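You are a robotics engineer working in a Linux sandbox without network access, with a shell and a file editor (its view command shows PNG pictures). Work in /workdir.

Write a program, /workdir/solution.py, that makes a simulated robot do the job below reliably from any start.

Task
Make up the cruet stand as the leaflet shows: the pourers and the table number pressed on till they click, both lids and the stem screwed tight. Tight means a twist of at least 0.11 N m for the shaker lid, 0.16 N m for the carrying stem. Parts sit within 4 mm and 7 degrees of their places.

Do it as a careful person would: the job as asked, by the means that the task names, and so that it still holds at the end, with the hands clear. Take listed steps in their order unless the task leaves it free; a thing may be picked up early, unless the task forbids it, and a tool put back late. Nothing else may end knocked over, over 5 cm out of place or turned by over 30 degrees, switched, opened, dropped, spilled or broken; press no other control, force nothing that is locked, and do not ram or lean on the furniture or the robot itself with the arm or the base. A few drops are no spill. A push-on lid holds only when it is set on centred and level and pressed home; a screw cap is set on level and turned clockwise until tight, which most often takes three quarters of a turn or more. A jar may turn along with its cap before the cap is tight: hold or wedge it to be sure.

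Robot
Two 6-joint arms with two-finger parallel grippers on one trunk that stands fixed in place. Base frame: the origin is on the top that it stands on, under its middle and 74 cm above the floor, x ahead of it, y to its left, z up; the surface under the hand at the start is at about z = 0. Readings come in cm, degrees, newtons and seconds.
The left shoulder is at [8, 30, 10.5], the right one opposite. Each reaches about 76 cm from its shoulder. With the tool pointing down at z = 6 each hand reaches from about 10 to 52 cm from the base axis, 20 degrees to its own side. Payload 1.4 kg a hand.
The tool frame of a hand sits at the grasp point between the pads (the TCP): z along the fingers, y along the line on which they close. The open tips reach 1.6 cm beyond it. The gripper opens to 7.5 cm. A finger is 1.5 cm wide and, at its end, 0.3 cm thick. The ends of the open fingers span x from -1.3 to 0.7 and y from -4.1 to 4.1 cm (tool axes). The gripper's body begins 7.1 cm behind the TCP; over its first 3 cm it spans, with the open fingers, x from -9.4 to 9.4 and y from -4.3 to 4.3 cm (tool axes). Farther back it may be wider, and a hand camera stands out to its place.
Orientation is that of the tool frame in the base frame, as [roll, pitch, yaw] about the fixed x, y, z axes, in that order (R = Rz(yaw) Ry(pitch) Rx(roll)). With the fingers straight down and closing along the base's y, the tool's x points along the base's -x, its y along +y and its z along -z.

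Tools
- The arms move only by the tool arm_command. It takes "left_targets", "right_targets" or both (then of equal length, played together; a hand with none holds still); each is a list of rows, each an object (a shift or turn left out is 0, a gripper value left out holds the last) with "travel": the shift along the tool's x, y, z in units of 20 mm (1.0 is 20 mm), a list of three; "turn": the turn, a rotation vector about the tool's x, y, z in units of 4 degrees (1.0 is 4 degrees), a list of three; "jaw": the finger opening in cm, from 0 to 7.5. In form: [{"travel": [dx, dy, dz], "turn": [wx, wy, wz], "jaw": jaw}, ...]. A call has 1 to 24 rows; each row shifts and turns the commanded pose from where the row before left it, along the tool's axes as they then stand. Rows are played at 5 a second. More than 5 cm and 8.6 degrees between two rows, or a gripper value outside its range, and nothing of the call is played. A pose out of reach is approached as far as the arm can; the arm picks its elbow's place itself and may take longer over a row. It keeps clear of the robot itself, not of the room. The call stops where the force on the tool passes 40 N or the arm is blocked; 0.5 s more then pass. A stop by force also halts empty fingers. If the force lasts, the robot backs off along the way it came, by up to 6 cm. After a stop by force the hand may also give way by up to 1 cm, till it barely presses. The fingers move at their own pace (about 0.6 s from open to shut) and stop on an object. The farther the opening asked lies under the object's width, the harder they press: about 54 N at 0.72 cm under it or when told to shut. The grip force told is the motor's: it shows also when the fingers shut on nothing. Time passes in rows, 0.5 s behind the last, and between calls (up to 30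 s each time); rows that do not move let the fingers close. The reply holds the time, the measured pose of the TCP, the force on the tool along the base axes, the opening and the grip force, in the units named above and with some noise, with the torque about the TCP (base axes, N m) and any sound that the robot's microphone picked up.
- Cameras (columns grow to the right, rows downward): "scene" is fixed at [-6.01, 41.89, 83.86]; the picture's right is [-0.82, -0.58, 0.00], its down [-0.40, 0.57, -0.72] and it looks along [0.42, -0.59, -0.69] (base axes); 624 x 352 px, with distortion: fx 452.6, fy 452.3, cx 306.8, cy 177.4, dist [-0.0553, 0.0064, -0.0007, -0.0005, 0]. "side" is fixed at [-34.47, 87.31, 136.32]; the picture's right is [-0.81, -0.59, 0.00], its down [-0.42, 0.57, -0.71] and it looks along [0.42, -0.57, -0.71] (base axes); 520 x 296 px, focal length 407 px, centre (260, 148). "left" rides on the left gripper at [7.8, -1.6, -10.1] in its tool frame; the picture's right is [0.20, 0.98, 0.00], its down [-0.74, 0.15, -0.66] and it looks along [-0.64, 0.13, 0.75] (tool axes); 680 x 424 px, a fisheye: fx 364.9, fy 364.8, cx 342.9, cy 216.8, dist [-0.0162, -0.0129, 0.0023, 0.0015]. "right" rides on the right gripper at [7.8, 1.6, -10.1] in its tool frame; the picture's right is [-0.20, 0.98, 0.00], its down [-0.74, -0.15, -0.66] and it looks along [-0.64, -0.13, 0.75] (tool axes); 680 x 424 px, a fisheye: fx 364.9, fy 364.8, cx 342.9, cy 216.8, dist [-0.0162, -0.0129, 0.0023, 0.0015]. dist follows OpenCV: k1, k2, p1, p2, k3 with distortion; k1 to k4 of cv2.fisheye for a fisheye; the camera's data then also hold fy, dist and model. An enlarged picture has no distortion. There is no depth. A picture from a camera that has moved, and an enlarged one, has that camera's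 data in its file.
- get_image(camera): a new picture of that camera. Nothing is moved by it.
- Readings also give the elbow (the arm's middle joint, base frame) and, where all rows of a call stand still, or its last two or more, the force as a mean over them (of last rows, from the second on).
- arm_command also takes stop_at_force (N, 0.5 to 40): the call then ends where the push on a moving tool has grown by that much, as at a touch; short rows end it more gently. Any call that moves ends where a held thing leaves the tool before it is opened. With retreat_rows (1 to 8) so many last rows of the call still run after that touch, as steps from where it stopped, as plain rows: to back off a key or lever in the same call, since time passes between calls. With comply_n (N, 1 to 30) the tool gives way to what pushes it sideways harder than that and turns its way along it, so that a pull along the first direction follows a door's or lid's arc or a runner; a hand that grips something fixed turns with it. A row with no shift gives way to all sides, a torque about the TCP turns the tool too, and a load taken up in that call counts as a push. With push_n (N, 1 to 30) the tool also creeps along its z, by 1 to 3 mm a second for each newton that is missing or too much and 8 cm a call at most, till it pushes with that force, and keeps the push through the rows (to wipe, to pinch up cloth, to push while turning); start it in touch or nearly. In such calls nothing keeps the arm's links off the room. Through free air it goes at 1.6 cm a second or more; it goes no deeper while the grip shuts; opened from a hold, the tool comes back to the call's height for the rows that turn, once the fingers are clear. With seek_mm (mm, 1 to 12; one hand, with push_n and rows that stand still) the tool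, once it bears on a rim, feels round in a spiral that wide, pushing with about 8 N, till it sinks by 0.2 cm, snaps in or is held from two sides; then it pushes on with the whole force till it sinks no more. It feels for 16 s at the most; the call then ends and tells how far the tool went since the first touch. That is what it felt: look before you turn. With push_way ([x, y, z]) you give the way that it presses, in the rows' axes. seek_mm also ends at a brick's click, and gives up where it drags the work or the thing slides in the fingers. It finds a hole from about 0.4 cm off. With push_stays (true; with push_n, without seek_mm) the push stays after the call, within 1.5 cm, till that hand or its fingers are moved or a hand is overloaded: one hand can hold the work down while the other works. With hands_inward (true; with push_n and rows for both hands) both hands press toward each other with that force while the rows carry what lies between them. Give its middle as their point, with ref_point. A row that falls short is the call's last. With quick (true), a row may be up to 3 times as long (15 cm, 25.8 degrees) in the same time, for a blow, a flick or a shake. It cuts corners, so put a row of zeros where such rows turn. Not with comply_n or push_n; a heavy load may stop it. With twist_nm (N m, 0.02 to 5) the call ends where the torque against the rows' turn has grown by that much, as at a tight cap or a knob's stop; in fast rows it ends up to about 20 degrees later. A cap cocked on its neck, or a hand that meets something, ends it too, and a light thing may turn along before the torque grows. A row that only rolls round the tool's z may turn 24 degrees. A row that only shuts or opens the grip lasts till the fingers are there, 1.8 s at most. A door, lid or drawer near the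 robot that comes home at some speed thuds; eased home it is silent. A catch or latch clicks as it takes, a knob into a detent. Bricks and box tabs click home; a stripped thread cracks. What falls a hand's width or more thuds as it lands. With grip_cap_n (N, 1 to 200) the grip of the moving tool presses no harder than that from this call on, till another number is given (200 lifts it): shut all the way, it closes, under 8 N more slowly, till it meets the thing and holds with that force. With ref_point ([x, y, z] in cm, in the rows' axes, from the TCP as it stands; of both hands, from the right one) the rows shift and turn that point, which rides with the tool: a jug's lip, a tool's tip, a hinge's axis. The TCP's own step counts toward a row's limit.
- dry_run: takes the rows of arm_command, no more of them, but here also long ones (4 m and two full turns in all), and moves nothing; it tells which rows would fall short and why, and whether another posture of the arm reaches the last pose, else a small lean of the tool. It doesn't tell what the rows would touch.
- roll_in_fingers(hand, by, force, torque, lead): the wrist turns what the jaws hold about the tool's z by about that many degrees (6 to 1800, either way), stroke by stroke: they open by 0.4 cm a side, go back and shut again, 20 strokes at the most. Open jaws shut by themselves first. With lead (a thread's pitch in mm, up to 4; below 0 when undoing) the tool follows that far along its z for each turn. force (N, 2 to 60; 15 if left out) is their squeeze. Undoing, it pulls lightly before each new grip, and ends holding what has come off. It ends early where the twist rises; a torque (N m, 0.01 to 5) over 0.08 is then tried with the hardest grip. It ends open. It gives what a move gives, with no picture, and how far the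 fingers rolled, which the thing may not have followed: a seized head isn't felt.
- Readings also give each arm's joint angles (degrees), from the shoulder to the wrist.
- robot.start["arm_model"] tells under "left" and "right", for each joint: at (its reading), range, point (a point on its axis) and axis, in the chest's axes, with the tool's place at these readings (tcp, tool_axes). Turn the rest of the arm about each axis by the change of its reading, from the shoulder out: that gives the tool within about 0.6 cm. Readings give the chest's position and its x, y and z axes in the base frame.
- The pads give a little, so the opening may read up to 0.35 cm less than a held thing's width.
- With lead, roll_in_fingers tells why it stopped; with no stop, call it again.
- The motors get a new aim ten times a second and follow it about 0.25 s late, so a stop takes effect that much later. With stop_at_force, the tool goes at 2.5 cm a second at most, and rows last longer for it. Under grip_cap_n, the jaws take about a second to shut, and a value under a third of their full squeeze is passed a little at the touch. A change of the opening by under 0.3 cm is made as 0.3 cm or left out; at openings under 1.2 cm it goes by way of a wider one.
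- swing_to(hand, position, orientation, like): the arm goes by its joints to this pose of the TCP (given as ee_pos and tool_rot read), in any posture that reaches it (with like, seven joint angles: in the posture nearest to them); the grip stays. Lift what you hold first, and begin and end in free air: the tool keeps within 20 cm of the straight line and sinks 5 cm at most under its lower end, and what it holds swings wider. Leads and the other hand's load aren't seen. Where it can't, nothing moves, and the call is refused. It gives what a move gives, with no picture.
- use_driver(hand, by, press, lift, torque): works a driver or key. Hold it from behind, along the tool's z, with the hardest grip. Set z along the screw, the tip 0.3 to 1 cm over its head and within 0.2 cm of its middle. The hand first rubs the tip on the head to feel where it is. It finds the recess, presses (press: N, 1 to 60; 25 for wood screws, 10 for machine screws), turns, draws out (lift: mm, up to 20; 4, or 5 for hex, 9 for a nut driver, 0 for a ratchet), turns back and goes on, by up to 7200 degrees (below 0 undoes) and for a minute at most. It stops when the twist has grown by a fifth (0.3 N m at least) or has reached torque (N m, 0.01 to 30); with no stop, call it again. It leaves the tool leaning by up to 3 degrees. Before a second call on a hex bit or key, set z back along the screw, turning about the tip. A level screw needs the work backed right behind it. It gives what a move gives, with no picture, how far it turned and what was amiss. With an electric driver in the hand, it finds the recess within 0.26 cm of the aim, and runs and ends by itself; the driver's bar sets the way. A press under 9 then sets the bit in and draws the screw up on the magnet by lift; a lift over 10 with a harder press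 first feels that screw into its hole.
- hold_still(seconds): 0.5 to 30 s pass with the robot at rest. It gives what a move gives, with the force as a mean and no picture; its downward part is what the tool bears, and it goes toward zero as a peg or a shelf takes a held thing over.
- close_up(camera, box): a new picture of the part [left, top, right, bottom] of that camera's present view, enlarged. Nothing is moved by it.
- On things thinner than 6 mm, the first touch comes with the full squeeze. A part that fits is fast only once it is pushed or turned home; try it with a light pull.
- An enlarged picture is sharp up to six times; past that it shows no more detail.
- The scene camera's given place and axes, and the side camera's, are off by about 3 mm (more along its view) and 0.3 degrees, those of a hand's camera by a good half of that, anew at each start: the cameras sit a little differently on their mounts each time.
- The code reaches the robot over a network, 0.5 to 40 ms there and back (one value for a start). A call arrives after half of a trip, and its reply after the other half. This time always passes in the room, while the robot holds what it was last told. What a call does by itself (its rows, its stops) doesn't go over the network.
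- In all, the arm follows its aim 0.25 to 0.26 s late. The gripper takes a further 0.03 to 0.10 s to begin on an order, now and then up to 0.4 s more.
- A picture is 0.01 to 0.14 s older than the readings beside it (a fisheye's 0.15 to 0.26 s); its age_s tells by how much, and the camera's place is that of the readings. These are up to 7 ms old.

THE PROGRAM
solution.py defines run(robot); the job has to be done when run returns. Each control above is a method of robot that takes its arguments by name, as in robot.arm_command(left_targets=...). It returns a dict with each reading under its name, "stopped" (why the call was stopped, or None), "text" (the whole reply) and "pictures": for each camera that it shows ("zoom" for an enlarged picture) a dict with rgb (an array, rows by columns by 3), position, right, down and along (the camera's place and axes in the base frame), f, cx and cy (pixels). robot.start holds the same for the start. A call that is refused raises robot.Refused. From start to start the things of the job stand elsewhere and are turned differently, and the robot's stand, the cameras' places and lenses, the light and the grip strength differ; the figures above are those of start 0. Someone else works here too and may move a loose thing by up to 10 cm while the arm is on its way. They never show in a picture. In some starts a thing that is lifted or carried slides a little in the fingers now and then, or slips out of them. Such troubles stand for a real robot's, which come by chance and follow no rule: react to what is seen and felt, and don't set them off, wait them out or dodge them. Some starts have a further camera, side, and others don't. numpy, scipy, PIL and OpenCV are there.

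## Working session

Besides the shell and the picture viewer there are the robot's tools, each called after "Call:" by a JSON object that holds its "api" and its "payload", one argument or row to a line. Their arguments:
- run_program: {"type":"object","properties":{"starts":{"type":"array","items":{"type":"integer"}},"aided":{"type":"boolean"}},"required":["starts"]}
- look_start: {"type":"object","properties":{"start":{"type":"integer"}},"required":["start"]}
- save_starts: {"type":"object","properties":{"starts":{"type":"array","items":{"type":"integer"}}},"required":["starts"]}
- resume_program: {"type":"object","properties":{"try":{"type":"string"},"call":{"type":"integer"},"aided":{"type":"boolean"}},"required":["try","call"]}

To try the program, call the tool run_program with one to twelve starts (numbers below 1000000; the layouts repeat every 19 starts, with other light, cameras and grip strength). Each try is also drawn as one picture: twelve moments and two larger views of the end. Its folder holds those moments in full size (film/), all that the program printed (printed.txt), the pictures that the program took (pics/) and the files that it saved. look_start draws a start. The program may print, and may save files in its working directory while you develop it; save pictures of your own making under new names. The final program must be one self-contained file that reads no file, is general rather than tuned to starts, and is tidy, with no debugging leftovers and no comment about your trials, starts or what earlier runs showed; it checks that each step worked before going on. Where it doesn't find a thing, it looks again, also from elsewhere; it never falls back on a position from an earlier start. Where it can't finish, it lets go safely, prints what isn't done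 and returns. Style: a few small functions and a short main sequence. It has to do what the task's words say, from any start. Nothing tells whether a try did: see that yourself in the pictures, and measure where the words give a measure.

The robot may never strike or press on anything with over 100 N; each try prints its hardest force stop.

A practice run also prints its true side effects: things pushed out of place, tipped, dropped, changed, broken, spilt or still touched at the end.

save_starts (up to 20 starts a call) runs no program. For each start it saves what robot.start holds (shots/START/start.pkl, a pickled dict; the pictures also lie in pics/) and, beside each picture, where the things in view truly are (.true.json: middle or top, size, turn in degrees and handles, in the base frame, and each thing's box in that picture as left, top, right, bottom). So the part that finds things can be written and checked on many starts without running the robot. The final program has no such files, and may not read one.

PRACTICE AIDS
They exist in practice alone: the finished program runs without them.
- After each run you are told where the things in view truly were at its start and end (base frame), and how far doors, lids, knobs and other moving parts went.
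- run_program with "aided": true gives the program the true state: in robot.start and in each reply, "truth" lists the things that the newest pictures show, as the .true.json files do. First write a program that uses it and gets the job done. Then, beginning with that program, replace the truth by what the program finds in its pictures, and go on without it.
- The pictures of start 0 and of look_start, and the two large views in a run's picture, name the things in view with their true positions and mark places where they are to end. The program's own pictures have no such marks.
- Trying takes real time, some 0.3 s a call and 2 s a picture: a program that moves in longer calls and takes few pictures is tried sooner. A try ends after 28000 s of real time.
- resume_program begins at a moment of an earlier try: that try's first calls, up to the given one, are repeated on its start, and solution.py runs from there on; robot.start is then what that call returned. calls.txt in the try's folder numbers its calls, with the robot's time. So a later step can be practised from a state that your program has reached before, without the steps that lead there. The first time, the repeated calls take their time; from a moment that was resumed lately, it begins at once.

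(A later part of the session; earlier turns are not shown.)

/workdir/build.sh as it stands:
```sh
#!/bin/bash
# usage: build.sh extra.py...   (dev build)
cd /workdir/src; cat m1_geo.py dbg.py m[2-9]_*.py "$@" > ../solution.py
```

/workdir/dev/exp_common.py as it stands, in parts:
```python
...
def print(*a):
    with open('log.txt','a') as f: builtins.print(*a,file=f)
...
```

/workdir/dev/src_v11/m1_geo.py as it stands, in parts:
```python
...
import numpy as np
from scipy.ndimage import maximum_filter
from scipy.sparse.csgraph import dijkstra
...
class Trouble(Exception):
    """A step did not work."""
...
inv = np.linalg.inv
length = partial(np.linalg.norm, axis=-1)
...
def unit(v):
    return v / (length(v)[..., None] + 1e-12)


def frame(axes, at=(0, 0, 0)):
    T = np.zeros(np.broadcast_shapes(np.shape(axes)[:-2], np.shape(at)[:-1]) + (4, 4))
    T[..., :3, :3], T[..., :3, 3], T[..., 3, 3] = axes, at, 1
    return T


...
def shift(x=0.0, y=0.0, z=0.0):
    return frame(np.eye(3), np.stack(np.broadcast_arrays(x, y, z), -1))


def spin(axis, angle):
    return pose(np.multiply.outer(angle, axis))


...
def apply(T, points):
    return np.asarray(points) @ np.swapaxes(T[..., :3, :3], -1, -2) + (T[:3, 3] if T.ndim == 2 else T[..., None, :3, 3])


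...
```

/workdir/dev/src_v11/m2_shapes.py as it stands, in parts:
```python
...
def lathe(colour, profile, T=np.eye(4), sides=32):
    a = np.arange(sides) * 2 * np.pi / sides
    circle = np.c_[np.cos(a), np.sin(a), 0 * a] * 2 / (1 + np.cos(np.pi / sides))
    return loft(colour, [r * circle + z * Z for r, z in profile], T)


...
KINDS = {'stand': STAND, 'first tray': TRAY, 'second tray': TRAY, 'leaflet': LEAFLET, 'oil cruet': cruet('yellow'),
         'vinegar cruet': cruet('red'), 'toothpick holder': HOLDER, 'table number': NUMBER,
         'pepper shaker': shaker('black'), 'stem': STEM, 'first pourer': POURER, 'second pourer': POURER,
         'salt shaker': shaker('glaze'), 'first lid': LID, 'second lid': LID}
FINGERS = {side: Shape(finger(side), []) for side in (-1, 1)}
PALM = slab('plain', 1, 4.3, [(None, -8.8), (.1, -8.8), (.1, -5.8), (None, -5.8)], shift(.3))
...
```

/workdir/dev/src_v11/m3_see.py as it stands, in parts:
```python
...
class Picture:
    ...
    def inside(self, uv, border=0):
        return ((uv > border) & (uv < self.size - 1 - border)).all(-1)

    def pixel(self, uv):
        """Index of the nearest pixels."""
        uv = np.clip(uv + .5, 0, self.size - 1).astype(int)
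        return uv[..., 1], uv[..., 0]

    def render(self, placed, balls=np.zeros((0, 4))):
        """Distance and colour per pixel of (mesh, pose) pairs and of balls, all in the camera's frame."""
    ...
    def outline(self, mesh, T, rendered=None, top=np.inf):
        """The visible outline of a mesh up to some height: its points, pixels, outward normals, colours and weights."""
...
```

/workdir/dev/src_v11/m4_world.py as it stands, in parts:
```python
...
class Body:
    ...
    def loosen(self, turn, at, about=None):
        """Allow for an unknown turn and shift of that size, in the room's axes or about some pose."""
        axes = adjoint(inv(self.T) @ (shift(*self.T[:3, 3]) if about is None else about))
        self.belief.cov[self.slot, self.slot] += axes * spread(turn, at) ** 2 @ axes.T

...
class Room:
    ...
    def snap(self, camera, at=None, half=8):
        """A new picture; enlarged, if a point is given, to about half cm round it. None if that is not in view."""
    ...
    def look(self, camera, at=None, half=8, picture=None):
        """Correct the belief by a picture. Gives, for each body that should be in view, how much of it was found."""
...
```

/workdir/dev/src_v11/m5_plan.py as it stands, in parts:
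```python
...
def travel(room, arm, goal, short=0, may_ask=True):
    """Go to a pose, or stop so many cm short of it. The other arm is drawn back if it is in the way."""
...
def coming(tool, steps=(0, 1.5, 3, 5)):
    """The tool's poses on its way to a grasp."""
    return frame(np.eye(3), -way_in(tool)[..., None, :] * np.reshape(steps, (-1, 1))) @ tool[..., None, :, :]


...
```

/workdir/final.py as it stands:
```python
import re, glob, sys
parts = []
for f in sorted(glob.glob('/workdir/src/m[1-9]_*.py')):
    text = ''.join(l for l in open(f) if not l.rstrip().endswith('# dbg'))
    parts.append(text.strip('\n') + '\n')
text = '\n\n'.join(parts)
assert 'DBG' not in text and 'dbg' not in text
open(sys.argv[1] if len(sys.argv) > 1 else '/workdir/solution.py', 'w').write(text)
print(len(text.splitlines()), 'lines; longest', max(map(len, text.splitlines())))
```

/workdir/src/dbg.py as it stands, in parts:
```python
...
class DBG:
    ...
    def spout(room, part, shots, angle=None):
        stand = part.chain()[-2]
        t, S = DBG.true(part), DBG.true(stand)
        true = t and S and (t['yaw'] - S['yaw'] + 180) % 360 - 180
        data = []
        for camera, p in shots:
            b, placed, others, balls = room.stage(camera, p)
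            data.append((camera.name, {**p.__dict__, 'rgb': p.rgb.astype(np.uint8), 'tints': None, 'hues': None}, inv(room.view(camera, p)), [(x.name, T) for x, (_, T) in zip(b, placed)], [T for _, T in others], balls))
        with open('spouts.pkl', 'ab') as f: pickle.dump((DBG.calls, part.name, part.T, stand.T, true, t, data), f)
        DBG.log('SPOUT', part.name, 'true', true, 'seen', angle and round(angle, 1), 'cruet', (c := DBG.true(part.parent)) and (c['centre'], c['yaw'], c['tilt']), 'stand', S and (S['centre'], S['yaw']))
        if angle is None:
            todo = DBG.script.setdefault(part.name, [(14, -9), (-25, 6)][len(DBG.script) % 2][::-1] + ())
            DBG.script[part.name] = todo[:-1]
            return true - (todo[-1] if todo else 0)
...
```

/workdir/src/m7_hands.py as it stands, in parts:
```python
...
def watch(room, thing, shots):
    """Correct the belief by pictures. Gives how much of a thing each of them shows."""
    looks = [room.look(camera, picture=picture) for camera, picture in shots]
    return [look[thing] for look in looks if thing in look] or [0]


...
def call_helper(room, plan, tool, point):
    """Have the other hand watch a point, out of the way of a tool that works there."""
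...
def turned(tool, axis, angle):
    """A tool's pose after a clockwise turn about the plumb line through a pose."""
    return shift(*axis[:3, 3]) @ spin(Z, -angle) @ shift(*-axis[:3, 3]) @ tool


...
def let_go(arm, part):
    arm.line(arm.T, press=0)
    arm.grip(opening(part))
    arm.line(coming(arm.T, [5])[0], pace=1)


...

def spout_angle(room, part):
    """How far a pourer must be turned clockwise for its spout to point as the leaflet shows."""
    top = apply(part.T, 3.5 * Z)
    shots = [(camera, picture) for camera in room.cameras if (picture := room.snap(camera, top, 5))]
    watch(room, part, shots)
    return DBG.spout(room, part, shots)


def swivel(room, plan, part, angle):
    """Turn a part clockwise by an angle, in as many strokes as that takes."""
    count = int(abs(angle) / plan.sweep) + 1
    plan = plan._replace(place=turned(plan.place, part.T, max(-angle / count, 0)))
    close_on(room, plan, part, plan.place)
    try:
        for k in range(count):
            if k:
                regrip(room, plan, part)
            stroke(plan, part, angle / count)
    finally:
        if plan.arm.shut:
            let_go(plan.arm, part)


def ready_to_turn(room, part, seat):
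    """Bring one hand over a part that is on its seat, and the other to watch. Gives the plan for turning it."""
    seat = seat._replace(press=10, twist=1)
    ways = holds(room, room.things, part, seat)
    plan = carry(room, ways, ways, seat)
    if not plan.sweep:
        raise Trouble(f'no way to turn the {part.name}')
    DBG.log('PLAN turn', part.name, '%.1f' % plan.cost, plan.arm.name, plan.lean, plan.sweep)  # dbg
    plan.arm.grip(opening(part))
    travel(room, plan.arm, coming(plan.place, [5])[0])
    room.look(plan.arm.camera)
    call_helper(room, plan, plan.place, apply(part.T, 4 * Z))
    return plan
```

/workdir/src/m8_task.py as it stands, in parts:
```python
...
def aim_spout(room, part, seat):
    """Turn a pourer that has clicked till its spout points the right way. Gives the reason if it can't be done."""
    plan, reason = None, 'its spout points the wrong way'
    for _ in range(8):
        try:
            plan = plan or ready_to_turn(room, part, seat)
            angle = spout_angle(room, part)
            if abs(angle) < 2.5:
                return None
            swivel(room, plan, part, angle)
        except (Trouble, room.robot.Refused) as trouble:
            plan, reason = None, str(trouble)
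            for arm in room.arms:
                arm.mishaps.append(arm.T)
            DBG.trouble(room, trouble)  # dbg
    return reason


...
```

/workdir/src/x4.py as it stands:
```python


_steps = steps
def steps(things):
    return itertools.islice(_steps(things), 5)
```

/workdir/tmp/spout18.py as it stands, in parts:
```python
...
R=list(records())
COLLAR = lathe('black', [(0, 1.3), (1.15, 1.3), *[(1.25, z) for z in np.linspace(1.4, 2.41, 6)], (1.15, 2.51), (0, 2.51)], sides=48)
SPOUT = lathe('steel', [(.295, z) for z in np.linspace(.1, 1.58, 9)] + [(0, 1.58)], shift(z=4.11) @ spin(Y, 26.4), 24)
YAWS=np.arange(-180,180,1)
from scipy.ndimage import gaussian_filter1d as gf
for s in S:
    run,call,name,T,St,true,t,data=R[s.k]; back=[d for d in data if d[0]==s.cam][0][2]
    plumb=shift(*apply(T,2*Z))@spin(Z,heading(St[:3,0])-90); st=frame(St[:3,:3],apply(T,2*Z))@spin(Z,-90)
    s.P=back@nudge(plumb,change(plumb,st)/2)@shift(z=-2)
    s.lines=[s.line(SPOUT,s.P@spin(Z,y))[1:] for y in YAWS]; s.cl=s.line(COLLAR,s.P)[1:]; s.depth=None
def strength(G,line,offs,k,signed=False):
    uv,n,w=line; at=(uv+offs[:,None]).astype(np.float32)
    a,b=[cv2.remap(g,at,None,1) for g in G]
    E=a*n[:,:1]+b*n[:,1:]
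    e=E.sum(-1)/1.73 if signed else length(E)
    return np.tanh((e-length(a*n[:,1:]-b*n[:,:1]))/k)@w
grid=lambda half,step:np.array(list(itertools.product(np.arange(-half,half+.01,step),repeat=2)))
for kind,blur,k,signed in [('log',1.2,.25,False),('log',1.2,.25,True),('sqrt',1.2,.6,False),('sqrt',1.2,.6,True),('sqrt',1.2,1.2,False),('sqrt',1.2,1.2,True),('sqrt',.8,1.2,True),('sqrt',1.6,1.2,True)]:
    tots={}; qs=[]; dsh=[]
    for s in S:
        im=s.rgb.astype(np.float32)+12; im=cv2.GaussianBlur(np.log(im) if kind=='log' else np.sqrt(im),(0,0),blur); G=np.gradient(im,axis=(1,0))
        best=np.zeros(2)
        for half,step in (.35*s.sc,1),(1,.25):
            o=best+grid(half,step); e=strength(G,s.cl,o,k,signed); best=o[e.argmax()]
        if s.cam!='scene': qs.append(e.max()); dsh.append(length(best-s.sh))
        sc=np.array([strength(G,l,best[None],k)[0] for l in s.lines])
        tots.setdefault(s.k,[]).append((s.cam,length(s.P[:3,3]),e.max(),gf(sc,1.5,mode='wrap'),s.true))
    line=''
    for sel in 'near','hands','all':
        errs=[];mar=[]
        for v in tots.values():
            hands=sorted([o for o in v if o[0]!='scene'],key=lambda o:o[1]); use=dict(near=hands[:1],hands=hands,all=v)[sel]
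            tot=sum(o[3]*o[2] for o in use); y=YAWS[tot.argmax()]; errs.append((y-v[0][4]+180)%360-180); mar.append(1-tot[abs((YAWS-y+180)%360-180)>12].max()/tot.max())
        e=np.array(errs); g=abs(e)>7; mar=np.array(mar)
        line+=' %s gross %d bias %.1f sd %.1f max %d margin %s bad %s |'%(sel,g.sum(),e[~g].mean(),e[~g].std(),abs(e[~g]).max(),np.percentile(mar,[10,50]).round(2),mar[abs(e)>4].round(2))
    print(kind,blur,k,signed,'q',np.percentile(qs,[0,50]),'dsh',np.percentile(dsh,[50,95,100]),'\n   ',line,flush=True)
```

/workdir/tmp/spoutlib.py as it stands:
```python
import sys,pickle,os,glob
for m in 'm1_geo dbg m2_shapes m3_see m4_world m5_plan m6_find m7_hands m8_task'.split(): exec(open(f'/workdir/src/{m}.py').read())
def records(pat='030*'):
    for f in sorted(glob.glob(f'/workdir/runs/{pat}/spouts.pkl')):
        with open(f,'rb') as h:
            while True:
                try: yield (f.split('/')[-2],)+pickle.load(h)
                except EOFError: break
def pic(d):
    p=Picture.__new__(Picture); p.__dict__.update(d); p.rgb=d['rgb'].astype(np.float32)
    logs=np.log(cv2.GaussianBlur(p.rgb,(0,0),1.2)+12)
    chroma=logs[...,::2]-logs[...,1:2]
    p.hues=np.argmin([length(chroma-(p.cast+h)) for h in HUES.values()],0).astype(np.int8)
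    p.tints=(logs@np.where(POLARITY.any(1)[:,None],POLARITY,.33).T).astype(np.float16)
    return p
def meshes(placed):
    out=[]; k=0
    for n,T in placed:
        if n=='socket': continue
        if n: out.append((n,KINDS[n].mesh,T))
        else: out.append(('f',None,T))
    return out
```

```bash
cd /workdir; python3 - <<'EOF'
import re
p='src/m7_hands.py'; s=open(p).read()
a=s.index('def spout_angle'); b=s.index('def swivel')
new='''COLLAR = lathe('black', [(0, 1.3), (1.15, 1.3), *[(1.25, z) for z in np.linspace(1.4, 2.41, 6)], (1.15, 2.51), (0, 2.51)],
               sides=48)
SPOUT = lathe('steel', [(.295, z) for z in np.linspace(.1, 1.58, 9)] + [(0, 1.58)], shift(z=4.11) @ spin(Y, 26.4), 24)
HEADINGS = np.arange(-180, 180)


def spout_scores(room, T, camera, picture):
    """How well a picture shows a pourer with its spout turned from pose T by each of the headings.
    Its collar tells just where it stands."""
    _, placed, others, balls = room.stage(camera, picture)
    T, depth = inv(room.view(camera, picture)) @ T, picture.render(placed + others, balls)[0]
    slopes = np.gradient(cv2.GaussianBlur(np.sqrt(picture.rgb + 12), (0, 0), 1.2), axis=(1, 0))

    def sharpness(mesh, U, offsets):
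        points, uv, normals, _, weights = picture.outline(mesh, U)
        shown = picture.inside(uv, 8) & (depth[picture.pixel(uv)] > length(apply(U, points)) - 1.5)
        a, b = [cv2.remap(slope, np.float32(uv + offsets[:, None]), None, cv2.INTER_LINEAR) for slope in slopes]
        across, along = a * normals[:, :1] + b * normals[:, 1:], a * normals[:, 1:] - b * normals[:, :1]
        return np.tanh((length(across) - length(along)) / 1.2) @ (shown * weights) / weights.sum()

    best = np.zeros((1, 2))
    for reach in .35 * picture.focal[0] / length(T[:3, 3]), 1:
        offsets = best + np.array(list(itertools.product(np.linspace(-reach, reach, 41), repeat=2)))
        found = sharpness(COLLAR, T, offsets)
        best = offsets[[found.argmax()]]
    return max(found.max(), 0) * np.concatenate([sharpness(SPOUT, T @ spin(Z, turn), best) for turn in HEADINGS])


def spout_angle(room, plan, part):
    """How far a pourer must be turned clockwise to point from the yellow ring to the red one, as the leaflet shows.
    While that is unclear, the hand looks from elsewhere too."""
    stand, scores = plan.seat.on.parent, 0
    for turn in 0, plan.sweep, plan.sweep / 2:
        travel(room, plan.arm, coming(turned(plan.place, part.T, turn), [5])[0])
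        top = apply(part.T, 3.5 * Z)
        shots = [(camera, picture) for camera in room.cameras if (picture := room.snap(camera, top, 5))]
        watch(room, part, shots)
        upright = unit(stand.T[:3, 2] + Z)
        way = unit(np.cross(stand.T[:3, 0], upright))
        wanted = frame(np.c_[way, np.cross(upright, way), upright], apply(part.T, 2 * Z) - 2 * upright)
        scores += sum((spout_scores(room, wanted, *shot) for shot in shots), 0. * HEADINGS)
        smooth = gaussian_filter1d(scores, 1.5, mode='wrap')
        best, rival = smooth.max(), np.roll(smooth, -smooth.argmax())[13:-12].max()
        DBG.spout(room, part, shots, (HEADINGS[smooth.argmax()], best, rival))  # dbg
        if best > rival / .7 + .02:
            break
    if best < .15:
        raise Trouble(f'the spout of the {part.name} does not show')
    return HEADINGS[smooth.argmax()]


'''
s=s[:a]+new+s[b:]
s=s.replace('''        if plan.arm.shut:
            let_go(plan.arm, part)

''','''        if plan.arm.shut:
            let_go(plan.arm, part)
        plan.seat.on.loosen(0, (.12, .12, 0))

''')
s=s.replace('''    travel(room, plan.arm, coming(plan.place, [5])[0])
    room.look(plan.arm.camera)
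    call_helper(room, plan, plan.place''','''    travel(room, plan.arm, coming(plan.place, [5])[0])
    room.look(plan.arm.camera)
    call_helper(room, plan, plan.place''')
open(p,'w').write(s)
p='src/m1_geo.py'; s=open(p).read()
s=s.replace('from scipy.ndimage import maximum_filter','from scipy.ndimage import gaussian_filter1d, maximum_filter'); open(p,'w').write(s)
p='src/m8_task.py'; s=open(p).read()
s=s.replace('angle = spout_angle(room, part)','angle = spout_angle(room, plan, part)'); open(p,'w').write(s)
p='src/dbg.py'; s=open(p).read()
s=s.replace("angle and round(angle, 1)","angle and np.array(angle)"); open(p,'w').write(s)
EOF
cat > tmp/spout19.py <<'EOF'
exec(open('/workdir/tmp/spoutlib.py').read())
import time
class Fake:
    def stage(s,cam,p):
        back,placed,others,balls=cam
        fingers=[x for x in placed if not x[0]]
        ms=[(KINDS[n].mesh,U) for n,U in placed if n and n!='socket']
        for n,U in fingers:
            partner=[V for _,V in fingers if V is not U and np.abs(V[:3,:3]-U[:3,:3]).max()<.05]
            sides=[-np.sign((inv(U)@partner[0])[1,3])] if partner else [1,-1]
            ms+=[(FINGERS[int(k)].mesh,U) for k in sides]
        return None,ms,[(PALM,U) for U in others],balls
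    def view(s,cam,p): return inv(cam[0])
errs=[]
for run,call,name,T,St,true,t,data in records(sys.argv[1]):
    t0=time.time()
    upright = unit(St[:3, 2] + Z); way = unit(np.cross(St[:3, 0], upright))
    wanted = frame(np.c_[way, np.cross(upright, way), upright], apply(T, 2 * Z) - 2 * upright)
    each=[spout_scores(Fake(),wanted,d[2:],pic(d[1])) for d in data]
    smooth = gaussian_filter1d(sum(each), 1.5, mode='wrap')
    best, rival = smooth.max(), np.roll(smooth, -smooth.argmax())[13:-12].max()
    e=(HEADINGS[smooth.argmax()]-true+180)%360-180; sure=best>rival/.7+.02; errs.append((e,sure))
    if abs(e)>3 or not sure: print(run,call,name,true,'err',e,'%.2f %.2f'%(best,rival),sure,'%.1f s'%(time.time()-t0))
e=np.array([x for x,s in errs if s]); print(len(errs),len(e),e.mean(),e.std(),abs(e).max())
EOF
python3 tmp/spout19.py '030*'
```

```text
030_start174 384 first pourer 13.0 err 3.0 0.47 0.36 False 0.6 s
030_start174 501 second pourer -22.0 err -4.0 0.39 0.29 False 0.7 s
030_start185 348 first pourer -13.0 err -3.0 0.71 0.57 False 0.6 s
030_start185 378 first pourer -9.0 err 1.0 0.45 0.33 False 0.6 s
030_start185 396 first pourer -1.0 err -1.0 0.74 0.55 False 0.6 s
030_start185 461 second pourer 37.0 err 2.0 0.85 0.59 False 0.6 s
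030_start185 475 second pourer -23.0 err -3.0 0.37 0.29 False 0.6 s
030_start187 397 first pourer 14.0 err 8.0 0.48 0.46 False 0.6 s
030_start187 413 first pourer -9.0 err 3.0 0.56 0.49 False 0.6 s
030_start187 429 first pourer -1.0 err -2.0 0.62 0.52 False 0.6 s
65 55 0.03636363636363636 0.8082222098506499 2.0
```

```bash
cd /workdir; ./build.sh x4.py; python3 -c "import solution"; python3 final.py tmp/final_try.py; python3 tmp/lint.py tmp/final_try.py
```

```text
1777 lines; longest 122
unused top ['run']
unused methods Trouble []
unused methods Missing []
unused methods Picture []
unused methods Belief []
unused methods Body []
unused methods Arm []
unused methods Room []
unread attrs set()
undefined top name
undefined top colour
undefined top x
undefined top y
undefined top r
undefined top side
undefined top z
undefined top back
```

Call:
{"api": "run_program", "payload": {
  "starts": [193,204,206,207,197,190],
  "aided": true
}}

```text
start 193: the program ran to its end; ended at 846 s after 466 calls; force stops 0; side effects: none; picture: runs/031_start193/film.png
truly, at the start (base frame, cm): cruet stand base middle [38.0, -2.5, 1.3], turned -90.0 degrees; small oil cruet middle [46.2, 31.2, 5.7], turned -92.0 degrees; small vinegar cruet middle [50.3, 7.5, 5.3], turned 96.0 degrees; glazed salt shaker middle [39.9, -22.1, 3.4], turned 176.0 degrees; glazed pepper shaker middle [35.7, -32.8, 3.4], turned -89.0 degrees; toothpick holder middle [27.0, 26.4, 3.7], turned -92.0 degrees; cruet pourer middle [36.2, 31.6, 3.3], turned -92.0 degrees; cruet pourer middle [50.1, 1.2, 1.3], turned -167.0 degrees; shaker lid middle [26.6, -24.9, 1.4], turned -89.0 degrees; shaker lid middle [26.7, -32.9, 1.4], turned -89.0 degrees; carrying stem middle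 [45.3, -37.7, 7.6], turned -89.0 degrees; table number middle [47.0, -21.4, 1.3], turned -23.0 degrees; cruet tray middle [37.0, 26.5, 0.9], turned -92.0 degrees; cruet tray middle [36.2, -31.8, 1.1], turned -89.0 degrees; leaflet middle [65.3, -3.3, 13.3], turned -91.0 degrees; spray arm tray middle [30.0, 40.5, -24.4], turned -90.0 degrees
truly, at the end (base frame, cm): cruet stand base middle [38.0, -2.5, 1.3], turned -90.0 degrees; small oil cruet middle [41.0, 3.6, 6.2], turned -124.0 degrees; small vinegar cruet middle [41.1, -8.8, 6.2], turned 78.0 degrees; glazed salt shaker middle [39.9, -22.1, 3.4], turned 176.0 degrees; glazed pepper shaker middle [35.7, -32.8, 3.4], turned -89.0 degrees; toothpick holder middle [27.0, 26.4, 3.7], turned -92.0 degrees; cruet pourer middle [41.0, 3.6, 13.0], turned -92.0 degrees; cruet pourer middle [41.1, -8.8, 13.0], turned -90.0 degrees; shaker lid middle [26.6, -24.9, 1.4], turned -89.0 degrees; shaker lid middle [26.7, -32.9, 1.4], turned -89.0 degrees; carrying stem middle [41.0, -2.5, 8.6], turned -30.0 degrees; table number middle [47.0, -21.4, 1.3], turned -23.0 degrees; cruet tray middle [36.2, -31.8, 1.1], turned -89.0 degrees; cruet tray middle [37.0, 26.5, 0.9], turned -92.0 degrees; salad spinner lid middle [34.5, -80.5, 25.5], turned to -0.0 degrees (shut 0.0, open 105.0); salad spinner basket middle [35.0, -80.5, 16.9], turned to -0.0 degrees (shut 0.0, open 360.0)
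truly, parts that move: salad spinner lid turns from 0 (shut) to 105 (open) degrees: -0 at the start, -0 to -0 on the way, -0 at the end; salad spinner basket turns from 0 (shut) to 360 (open) degrees: -0 at the start, -0 to -0 on the way, -0 at the end

start 204: the program ran to its end; ended at 780 s after 449 calls; force stops 0; side effects: none; picture: runs/031_start204/film.png
truly, at the start (base frame, cm): cruet stand base middle [33.0, -7.5, 1.3], turned -90.0 degrees; small oil cruet middle [40.0, 26.7, 5.7], turned -91.0 degrees; small vinegar cruet middle [44.7, -15.3, 5.3], turned -7.0 degrees; glazed salt shaker middle [34.5, -25.9, 3.4], turned -35.0 degrees; glazed pepper shaker middle [32.5, -36.0, 3.4], turned -90.0 degrees; toothpick holder middle [20.9, 21.6, 3.7], turned -91.0 degrees; cruet pourer middle [30.0, 26.9, 3.3], turned -91.0 degrees; cruet pourer middle [44.7, 3.6, 1.3], turned 139.0 degrees; shaker lid middle [23.5, -28.0, 1.4], turned -90.0 degrees; shaker lid middle [23.5, -36.0, 1.4], turned -90.0 degrees; carrying stem middle [42.0, -41.0, 7.6], turned -90.0 degrees; table number middle [45.7, -25.4, 1.3], turned -106.0 degrees; cruet tray middle [30.9, 21.9, 0.9], turned -91.0 degrees; cruet tray middle [33.0, -35.0, 1.1], turned -90.0 degrees; leaflet middle [59.9, -6.0, 13.3], turned -90.0 degrees
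truly, at the end (base frame, cm): cruet stand base middle [33.1, -7.5, 1.3], turned -90.0 degrees; small oil cruet middle [36.1, -1.5, 6.2], turned -132.0 degrees; small vinegar cruet middle [36.2, -13.8, 6.2], turned 19.0 degrees; glazed salt shaker middle [34.5, -25.9, 3.4], turned -35.0 degrees; glazed pepper shaker middle [32.5, -36.0, 3.4], turned -90.0 degrees; toothpick holder middle [20.9, 21.6, 3.7], turned -91.0 degrees; cruet pourer middle [36.2, -13.8, 13.0], turned -91.0 degrees; shaker lid middle [23.5, -28.0, 1.4], turned -90.0 degrees; shaker lid middle [23.5, -36.0, 1.4], turned -90.0 degrees; carrying stem middle [36.1, -7.6, 8.6], turned -29.0 degrees; table number middle [45.7, -25.4, 1.3], turned -106.0 degrees; cruet tray middle [33.0, -35.0, 1.1], turned -90.0 degrees; cruet tray middle [30.9, 21.9, 0.9], turned -91.0 degrees

start 206: the program ran to its end; ended at 810 s after 458 calls; force stops 0; side effects: none; picture: runs/031_start206/film.png
truly, at the start (base frame, cm): cruet stand base middle [38.0, -2.5, 1.3], turned -90.0 degrees; small oil cruet middle [46.4, 30.2, 5.7], turned -92.0 degrees; small vinegar cruet middle [47.3, 18.2, 5.7], turned -73.0 degrees; glazed salt shaker middle [37.1, -18.2, 3.4], turned 168.0 degrees; glazed pepper shaker middle [34.8, -30.6, 3.4], turned -84.0 degrees; toothpick holder middle [27.2, 25.4, 3.7], turned -92.0 degrees; cruet pourer middle [36.4, 30.6, 3.3], turned -92.0 degrees; cruet pourer middle [50.4, 4.5, 1.3], turned -5.0 degrees; shaker lid middle [25.0, -23.6, 1.4], turned -84.0 degrees; shaker lid middle [25.9, -31.5, 1.4], turned -84.0 degrees; carrying stem middle [44.8, -34.5, 7.6], turned -84.0 degrees; table number middle [49.6, -8.1, 0.9], turned -18.0 degrees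; cruet tray middle [37.2, 25.5, 0.9], turned -92.0 degrees; cruet tray middle [35.2, -29.5, 1.1], turned -84.0 degrees; leaflet middle [64.5, -2.5, 13.3], turned -90.0 degrees
truly, at the end (base frame, cm): cruet stand base middle [38.0, -2.5, 1.3], turned -90.0 degrees; small oil cruet middle [41.1, 3.7, 6.2], turned -118.0 degrees; small vinegar cruet middle [40.9, -8.7, 6.2], turned -64.0 degrees; glazed salt shaker middle [37.1, -18.2, 3.4], turned 168.0 degrees; glazed pepper shaker middle [34.8, -30.5, 3.4], turned -84.0 degrees; toothpick holder middle [27.2, 25.4, 3.7], turned -92.0 degrees; cruet pourer middle [41.1, 3.7, 13.0], turned -90.0 degrees; cruet pourer middle [40.9, -8.7, 13.0], turned -92.0 degrees; shaker lid middle [25.0, -23.5, 1.4], turned -84.0 degrees; shaker lid middle [25.9, -31.5, 1.4], turned -84.0 degrees; carrying stem middle [41.0, -2.5, 8.6], turned -19.0 degrees; table number middle [49.6, -8.1, 0.9], turned -18.0 degrees; cruet tray middle [35.2, -29.4, 1.1], turned -84.0 degrees; cruet tray middle [37.2, 25.6, 0.9], turned -92.0 degrees; salad spinner basket middle [35.0, -80.5, 16.9], turned to -0.0 degrees (shut 0.0, open 360.0); salad spinner lid middle [34.5, -80.5, 25.5], turned to -0.0 degrees (shut 0.0, open 105.0)
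truly, parts that move: salad spinner lid turns from 0 (shut) to 105 (open) degrees: -0 at the start, -0 to -0 on the way, -0 at the end; salad spinner basket turns from 0 (shut) to 360 (open) degrees: -0 at the start, -0 to -0 on the way, -0 at the end

start 207: the program ran to its end; ended at 740 s after 429 calls; force stops 0; side effects: none; picture: runs/031_start207/film.png
truly, at the start (base frame, cm): cruet stand base middle [38.0, -2.5, 1.3], turned -90.0 degrees; small oil cruet middle [44.7, 31.0, 5.7], turned -90.0 degrees; small vinegar cruet middle [50.7, 5.7, 5.3], turned -170.0 degrees; glazed salt shaker middle [41.7, -23.6, 3.4], turned -57.0 degrees; glazed pepper shaker middle [37.5, -31.0, 3.4], turned -90.0 degrees; toothpick holder middle [25.7, 25.5, 3.7], turned -90.0 degrees; cruet pourer middle [34.7, 31.0, 3.3], turned -90.0 degrees; cruet pourer middle [47.5, 16.2, 1.7], turned -95.0 degrees; shaker lid middle [28.5, -23.0, 1.4], turned -90.0 degrees; shaker lid middle [28.5, -31.0, 1.4], turned -90.0 degrees; carrying stem middle [47.0, -36.0, 7.6], turned -90.0 degrees; table number middle [48.0, -19.2, 1.3], turned -72.0 degrees; cruet tray middle [38.0, -30.0, 1.1], turned -90.0 degrees; cruet tray middle [35.7, 26.0, 0.9], turned -90.0 degrees; leaflet middle [64.6, -2.5, 13.3], turned -90.0 degrees; spray arm tray middle [30.0, 40.5, -24.4], turned -90.0 degrees
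truly, at the end (base frame, cm): cruet stand base middle [38.0, -2.5, 1.3], turned -90.0 degrees; small oil cruet middle [40.9, 3.6, 6.2], turned -123.0 degrees; small vinegar cruet middle [41.0, -8.8, 6.2], turned -119.0 degrees; glazed salt shaker middle [41.7, -23.6, 3.4], turned -57.0 degrees; glazed pepper shaker middle [37.5, -31.0, 3.4], turned -90.0 degrees; toothpick holder middle [25.7, 25.5, 3.7], turned -90.0 degrees; cruet pourer middle [40.9, 3.6, 13.0], turned -89.0 degrees; cruet pourer middle [41.0, -8.8, 13.0], turned -89.0 degrees; shaker lid middle [28.5, -23.0, 1.4], turned -90.0 degrees; shaker lid middle [28.5, -31.0, 1.4], turned -90.0 degrees; carrying stem middle [41.0, -2.4, 8.6], turned -30.0 degrees; table number middle [47.9, -19.2, 1.3], turned -73.0 degrees; cruet tray middle [38.0, -30.0, 1.1], turned -90.0 degrees; cruet tray middle [35.7, 26.0, 0.9], turned -90.0 degrees; salad spinner lid middle [34.5, -80.5, 25.5], turned to -0.0 degrees (shut 0.0, open 105.0); salad spinner basket middle [35.0, -80.5, 16.9], turned to -0.0 degrees (shut 0.0, open 360.0)
truly, parts that move: salad spinner lid turns from 0 (shut) to 105 (open) degrees: -0 at the start, -0 to -0 on the way, -0 at the end; salad spinner basket turns from 0 (shut) to 360 (open) degrees: -0 at the start, -0 to -0 on the way, -0 at the end

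start 197: the program ran to its end; ended at 773 s after 425 calls; force stops 0; side effects: none; picture: runs/031_start197/film.png
truly, at the start (base frame, cm): cruet stand base middle [38.0, -2.5, 1.3], turned -90.0 degrees; small oil cruet middle [46.2, 29.7, 5.7], turned -91.0 degrees; small vinegar cruet middle [46.3, 16.0, 5.7], turned -101.0 degrees; glazed salt shaker middle [37.5, -23.0, 3.4], turned -90.0 degrees; glazed pepper shaker middle [37.5, -31.0, 3.4], turned -90.0 degrees; toothpick holder middle [27.1, 24.6, 3.7], turned -91.0 degrees; cruet pourer middle [36.2, 29.9, 3.3], turned -91.0 degrees; cruet pourer middle [49.9, -5.8, 1.3], turned -143.0 degrees; shaker lid middle [28.5, -23.0, 1.4], turned -90.0 degrees; shaker lid middle [28.5, -31.0, 1.4], turned -90.0 degrees; carrying stem middle [47.0, -36.0, 7.6], turned -90.0 degrees; table number middle [48.8, -21.9, 1.3], turned 160.0 degrees; cruet tray middle [38.0, -30.0, 1.1], turned -90.0 degrees; cruet tray middle [37.1, 24.9, 0.9], turned -91.0 degrees; leaflet middle [64.9, 0.8, 13.3], turned -89.0 degrees; linen board middle [33.5, -13.5, -24.6], turned -90.0 degrees
truly, at the end (base frame, cm): cruet stand base middle [38.1, -2.5, 1.3], turned -90.0 degrees; small oil cruet middle [41.0, 3.6, 6.2], turned -120.0 degrees; small vinegar cruet middle [41.1, -8.8, 6.2], turned -65.0 degrees; glazed salt shaker middle [37.5, -23.0, 3.4], turned -90.0 degrees; glazed pepper shaker middle [37.5, -31.0, 3.4], turned -90.0 degrees; toothpick holder middle [27.1, 24.6, 3.7], turned -91.0 degrees; cruet pourer middle [41.0, 3.6, 13.0], turned -90.0 degrees; cruet pourer middle [41.1, -8.8, 13.0], turned -88.0 degrees; shaker lid middle [28.5, -23.0, 1.4], turned -90.0 degrees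; shaker lid middle [28.5, -31.0, 1.4], turned -90.0 degrees; carrying stem middle [41.1, -2.5, 8.6], turned -40.0 degrees; table number middle [48.8, -21.9, 1.3], turned 159.0 degrees; cruet tray middle [38.0, -30.0, 1.1], turned -90.0 degrees; cruet tray middle [37.1, 24.9, 0.9], turned -91.0 degrees; salad spinner lid middle [34.5, -80.5, 25.5], turned to -0.0 degrees (shut 0.0, open 105.0); salad spinner basket middle [35.0, -80.5, 16.9], turned to -0.0 degrees (shut 0.0, open 360.0)
truly, parts that move: salad spinner lid turns from 0 (shut) to 105 (open) degrees: -0 at the start, -0 to -0 on the way, -0 at the end; salad spinner basket turns from 0 (shut) to 360 (open) degrees: -0 at the start, -0 to -0 on the way, -0 at the end

start 190: the program ran to its end; ended at 835 s after 450 calls; force stops 0; side effects: none; picture: runs/031_start190/film.png
truly, at the start (base frame, cm): cruet stand base middle [38.0, -22.5, 1.3], turned -90.0 degrees; small oil cruet middle [46.3, 10.1, 5.7], turned -88.0 degrees; small vinegar cruet middle [46.7, -0.9, 5.7], turned -88.0 degrees; glazed salt shaker middle [37.0, -40.7, 3.4], turned -134.0 degrees; glazed pepper shaker middle [37.5, -51.0, 3.4], turned -90.0 degrees; toothpick holder middle [27.5, 4.0, 3.7], turned -88.0 degrees; cruet pourer middle [36.3, 9.8, 3.3], turned -88.0 degrees; cruet pourer middle [46.2, -7.2, 1.7], turned 49.0 degrees; shaker lid middle [28.5, -43.0, 1.4], turned -90.0 degrees; shaker lid middle [28.5, -51.0, 1.4], turned -90.0 degrees; carrying stem middle [47.0, -56.0, 7.6], turned -90.0 degrees; table number middle [43.3, -43.3, 1.3], turned 104.0 degrees; cruet tray middle [37.5, 4.8, 0.9], turned -88.0 degrees; cruet tray middle [38.0, -50.0, 1.1], turned -90.0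 degrees; spray arm tray middle [30.0, 20.5, -24.4], turned -90.0 degrees; burger press plunger middle [6.0, -97.0, 30.2], slid to -0.0 (shut 0.0, open 8.5)
truly, at the end (base frame, cm): cruet stand base middle [38.1, -22.5, 1.3], turned -90.0 degrees; small oil cruet middle [41.2, -16.2, 6.2], turned -70.0 degrees; small vinegar cruet middle [41.1, -28.9, 6.2], turned -42.0 degrees; glazed salt shaker middle [37.0, -40.7, 3.4], turned -134.0 degrees; glazed pepper shaker middle [37.5, -51.0, 3.4], turned -90.0 degrees; toothpick holder middle [27.5, 4.0, 3.7], turned -88.0 degrees; cruet pourer middle [41.2, -16.2, 13.0], turned -91.0 degrees; cruet pourer middle [41.1, -28.9, 13.0], turned -92.0 degrees; shaker lid middle [28.5, -43.0, 1.4], turned -90.0 degrees; shaker lid middle [28.5, -51.0, 1.4], turned -90.0 degrees; carrying stem middle [41.1, -22.5, 8.6], turned -26.0 degrees; table number middle [43.3, -43.3, 1.3], turned 104.0 degrees; cruet tray middle [38.0, -50.0, 1.1], turned -90.0 degrees; cruet tray middle [37.5, 4.8, 0.9], turned -88.0 degrees; leaflet middle [64.5, -22.5, 13.3], turned -90.0 degrees
truly, parts that move: burger press plunger slides from 0 (shut) to 85 (open) mm: -0 at the start, -0 to -0 on the way, -0 at the end; salad spinner basket turns from 0 (shut) to 360 (open) degrees: -0 at the start, -0 to -0 on the way, -0 at the end
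```

```bash
cd /workdir; cp dev/final_v11.py solution.py; for d in runs/031*; do echo $d; grep -E "SPOUT|TROUBLE|PLAN turn" $d/log.txt | cut -c1-150; cat $d/printed.txt; done
```

```text
runs/031_start190
[342|655] PLAN turn first pourer 8.5 right 30 120
[351|666] SPOUT first pourer true -72.0 seen [-72.     1.14   0.59] cruet ([41.0, -16.4, 6.2], -106.0, 0) stand ([38.1, -22.5, 1.3], -90.0)
[366|692] SPOUT first pourer true -1.0 seen [0.   1.05 0.32] cruet ([41.2, -16.2, 6.2], -70.0, 0) stand ([38.1, -22.5, 1.3], -90.0)
[417|779] PLAN turn second pourer 8.3 right 30 120
[426|792] SPOUT second pourer true -51.0 seen [-49.     0.98   0.37] cruet ([41.2, -28.8, 6.2], -56.0, 0) stand ([38.1, -22.5, 1.3], -90.0)
[443|822] SPOUT second pourer true -2.0 seen [-1.    0.91  0.42] cruet ([41.1, -28.9, 6.2], -42.0, 0) stand ([38.1, -22.5, 1.3], -90.0)
runs/031_start193
[337|632] PLAN turn first pourer 8.3 left 45 120
[347|650] SPOUT first pourer true -34.0 seen [-34.     0.79   0.37] cruet ([41.0, 3.6, 6.2], -126.0, 0) stand ([38.0, -2.5, 1.3], -90.0)
[362|675] SPOUT first pourer true -2.0 seen [-3.    0.94  0.7 ] cruet ([41.0, 3.6, 6.2], -124.0, 0) stand ([38.0, -2.5, 1.3], -90.0)
[367|684] SPOUT first pourer true -2.0 seen [-2.    1.91  1.  ] cruet ([41.0, 3.6, 6.2], -124.0, 0) stand ([38.0, -2.5, 1.3], -90.0)
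[434|788] PLAN turn second pourer 7.5 right 35 120
[445|808] SPOUT second pourer true -38.0 seen [-39.     0.64   0.32] cruet ([41.1, -8.7, 6.2], 73.0, 0) stand ([38.0, -2.5, 1.3], -90.0)
[460|835] SPOUT second pourer true 0.0 seen [-2.   0.8  0.3] cruet ([41.1, -8.8, 6.2], 78.0, 0) stand ([38.0, -2.5, 1.3], -90.0)
runs/031_start197
[323|616] PLAN turn first pourer 8.4 left 40 105
[332|626] SPOUT first pourer true -26.0 seen [-27.     0.89   0.46] cruet ([41.0, 3.6, 6.2], -124.0, 0) stand ([38.1, -2.5, 1.3], -90.0)
[349|654] SPOUT first pourer true 0.0 seen [1.   1.1  0.65] cruet ([41.0, 3.6, 6.2], -120.0, 0) stand ([38.1, -2.5, 1.3], -90.0)
[394|721] PLAN turn second pourer 8.1 right 45 120
[403|734] SPOUT second pourer true -52.0 seen [-54.     1.35   0.65] cruet ([41.2, -8.8, 6.2], -84.0, 0) stand ([38.1, -2.5, 1.3], -90.0)
[418|760] SPOUT second pourer true 2.0 seen [1.   1.04 0.39] cruet ([41.1, -8.8, 6.2], -65.0, 0) stand ([38.1, -2.5, 1.3], -90.0)
runs/031_start204
[343|620] PLAN turn first pourer 8.9 right 35 105
[354|637] SPOUT first pourer true -16.0 seen [-15.     0.46   0.23] cruet ([36.1, -1.5, 6.2], -134.0, 0) stand ([33.1, -7.5, 1.3], -90.0)
[371|662] SPOUT first pourer true -2.0 seen [-1.    0.63  0.27] cruet ([36.1, -1.5, 6.2], -132.0, 0) stand ([33.1, -7.5, 1.3], -90.0)
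[419|730] PLAN turn second pourer 7.7 right 30 120
[428|743] SPOUT second pourer true -57.0 seen [-57.     1.3    0.66] cruet ([36.1, -13.9, 6.2], -2.0, 0) stand ([33.1, -7.5, 1.3], -90.0)
[443|769] SPOUT second pourer true -1.0 seen [-1.    1.41  0.8 ] cruet ([36.2, -13.8, 6.2], 19.0, 0) stand ([33.1, -7.5, 1.3], -90.0)
runs/031_start206
[348|642] PLAN turn first pourer 8.0 left 40 120
[358|659] SPOUT first pourer true -25.0 seen [-25.     0.85   0.48] cruet ([40.9, 3.6, 6.2], -124.0, 0) stand ([38.0, -2.5, 1.3], -90.0)
[375|686] SPOUT first pourer true 0.0 seen [5.   1.04 0.86] cruet ([41.1, 3.7, 6.2], -118.0, 0) stand ([38.0, -2.5, 1.3], -90.0)
[380|694] SPOUT first pourer true 0.0 seen [-1.    1.9   1.41] cruet ([41.1, 3.7, 6.2], -118.0, 0) stand ([38.0, -2.5, 1.3], -90.0)
[384|700] SPOUT first pourer true 0.0 seen [-1.    2.86  1.91] cruet ([41.1, 3.7, 6.2], -118.0, 0) stand ([38.0, -2.5, 1.3], -90.0)
[427|764] PLAN turn second pourer 7.7 right 35 120
[435|771] SPOUT second pourer true 34.0 seen [36.    1.06  0.44] cruet ([41.1, -8.7, 6.2], -53.0, 0) stand ([38.0, -2.5, 1.3], -90.0)
[452|799] SPOUT second pourer true -2.0 seen [-1.    1.09  0.55] cruet ([40.9, -8.7, 6.2], -64.0, 0) stand ([38.0, -2.5, 1.3], -90.0)
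runs/031_start207
[323|571] PLAN turn first pourer 8.2 left 35 105
[332|580] SPOUT first pourer true -27.0 seen [-28.     0.67   0.32] cruet ([41.0, 3.6, 6.2], -126.0, 0) stand ([38.0, -2.5, 1.3], -90.0)
[347|606] SPOUT first pourer true 1.0 seen [1.   0.79 0.49] cruet ([40.9, 3.6, 6.2], -123.0, 0) stand ([38.0, -2.5, 1.3], -90.0)
[392|677] PLAN turn second pourer 7.6 right 35 120
[403|696] SPOUT second pourer true -97.0 seen [-98.     0.66   0.27] cruet ([41.2, -8.6, 6.2], 171.0, 0) stand ([38.0, -2.5, 1.3], -90.0)
[423|729] SPOUT second pourer true 1.0 seen [1.   0.61 0.25] cruet ([41.0, -8.8, 6.2], -119.0, 0) stand ([38.0, -2.5, 1.3], -90.0)
```

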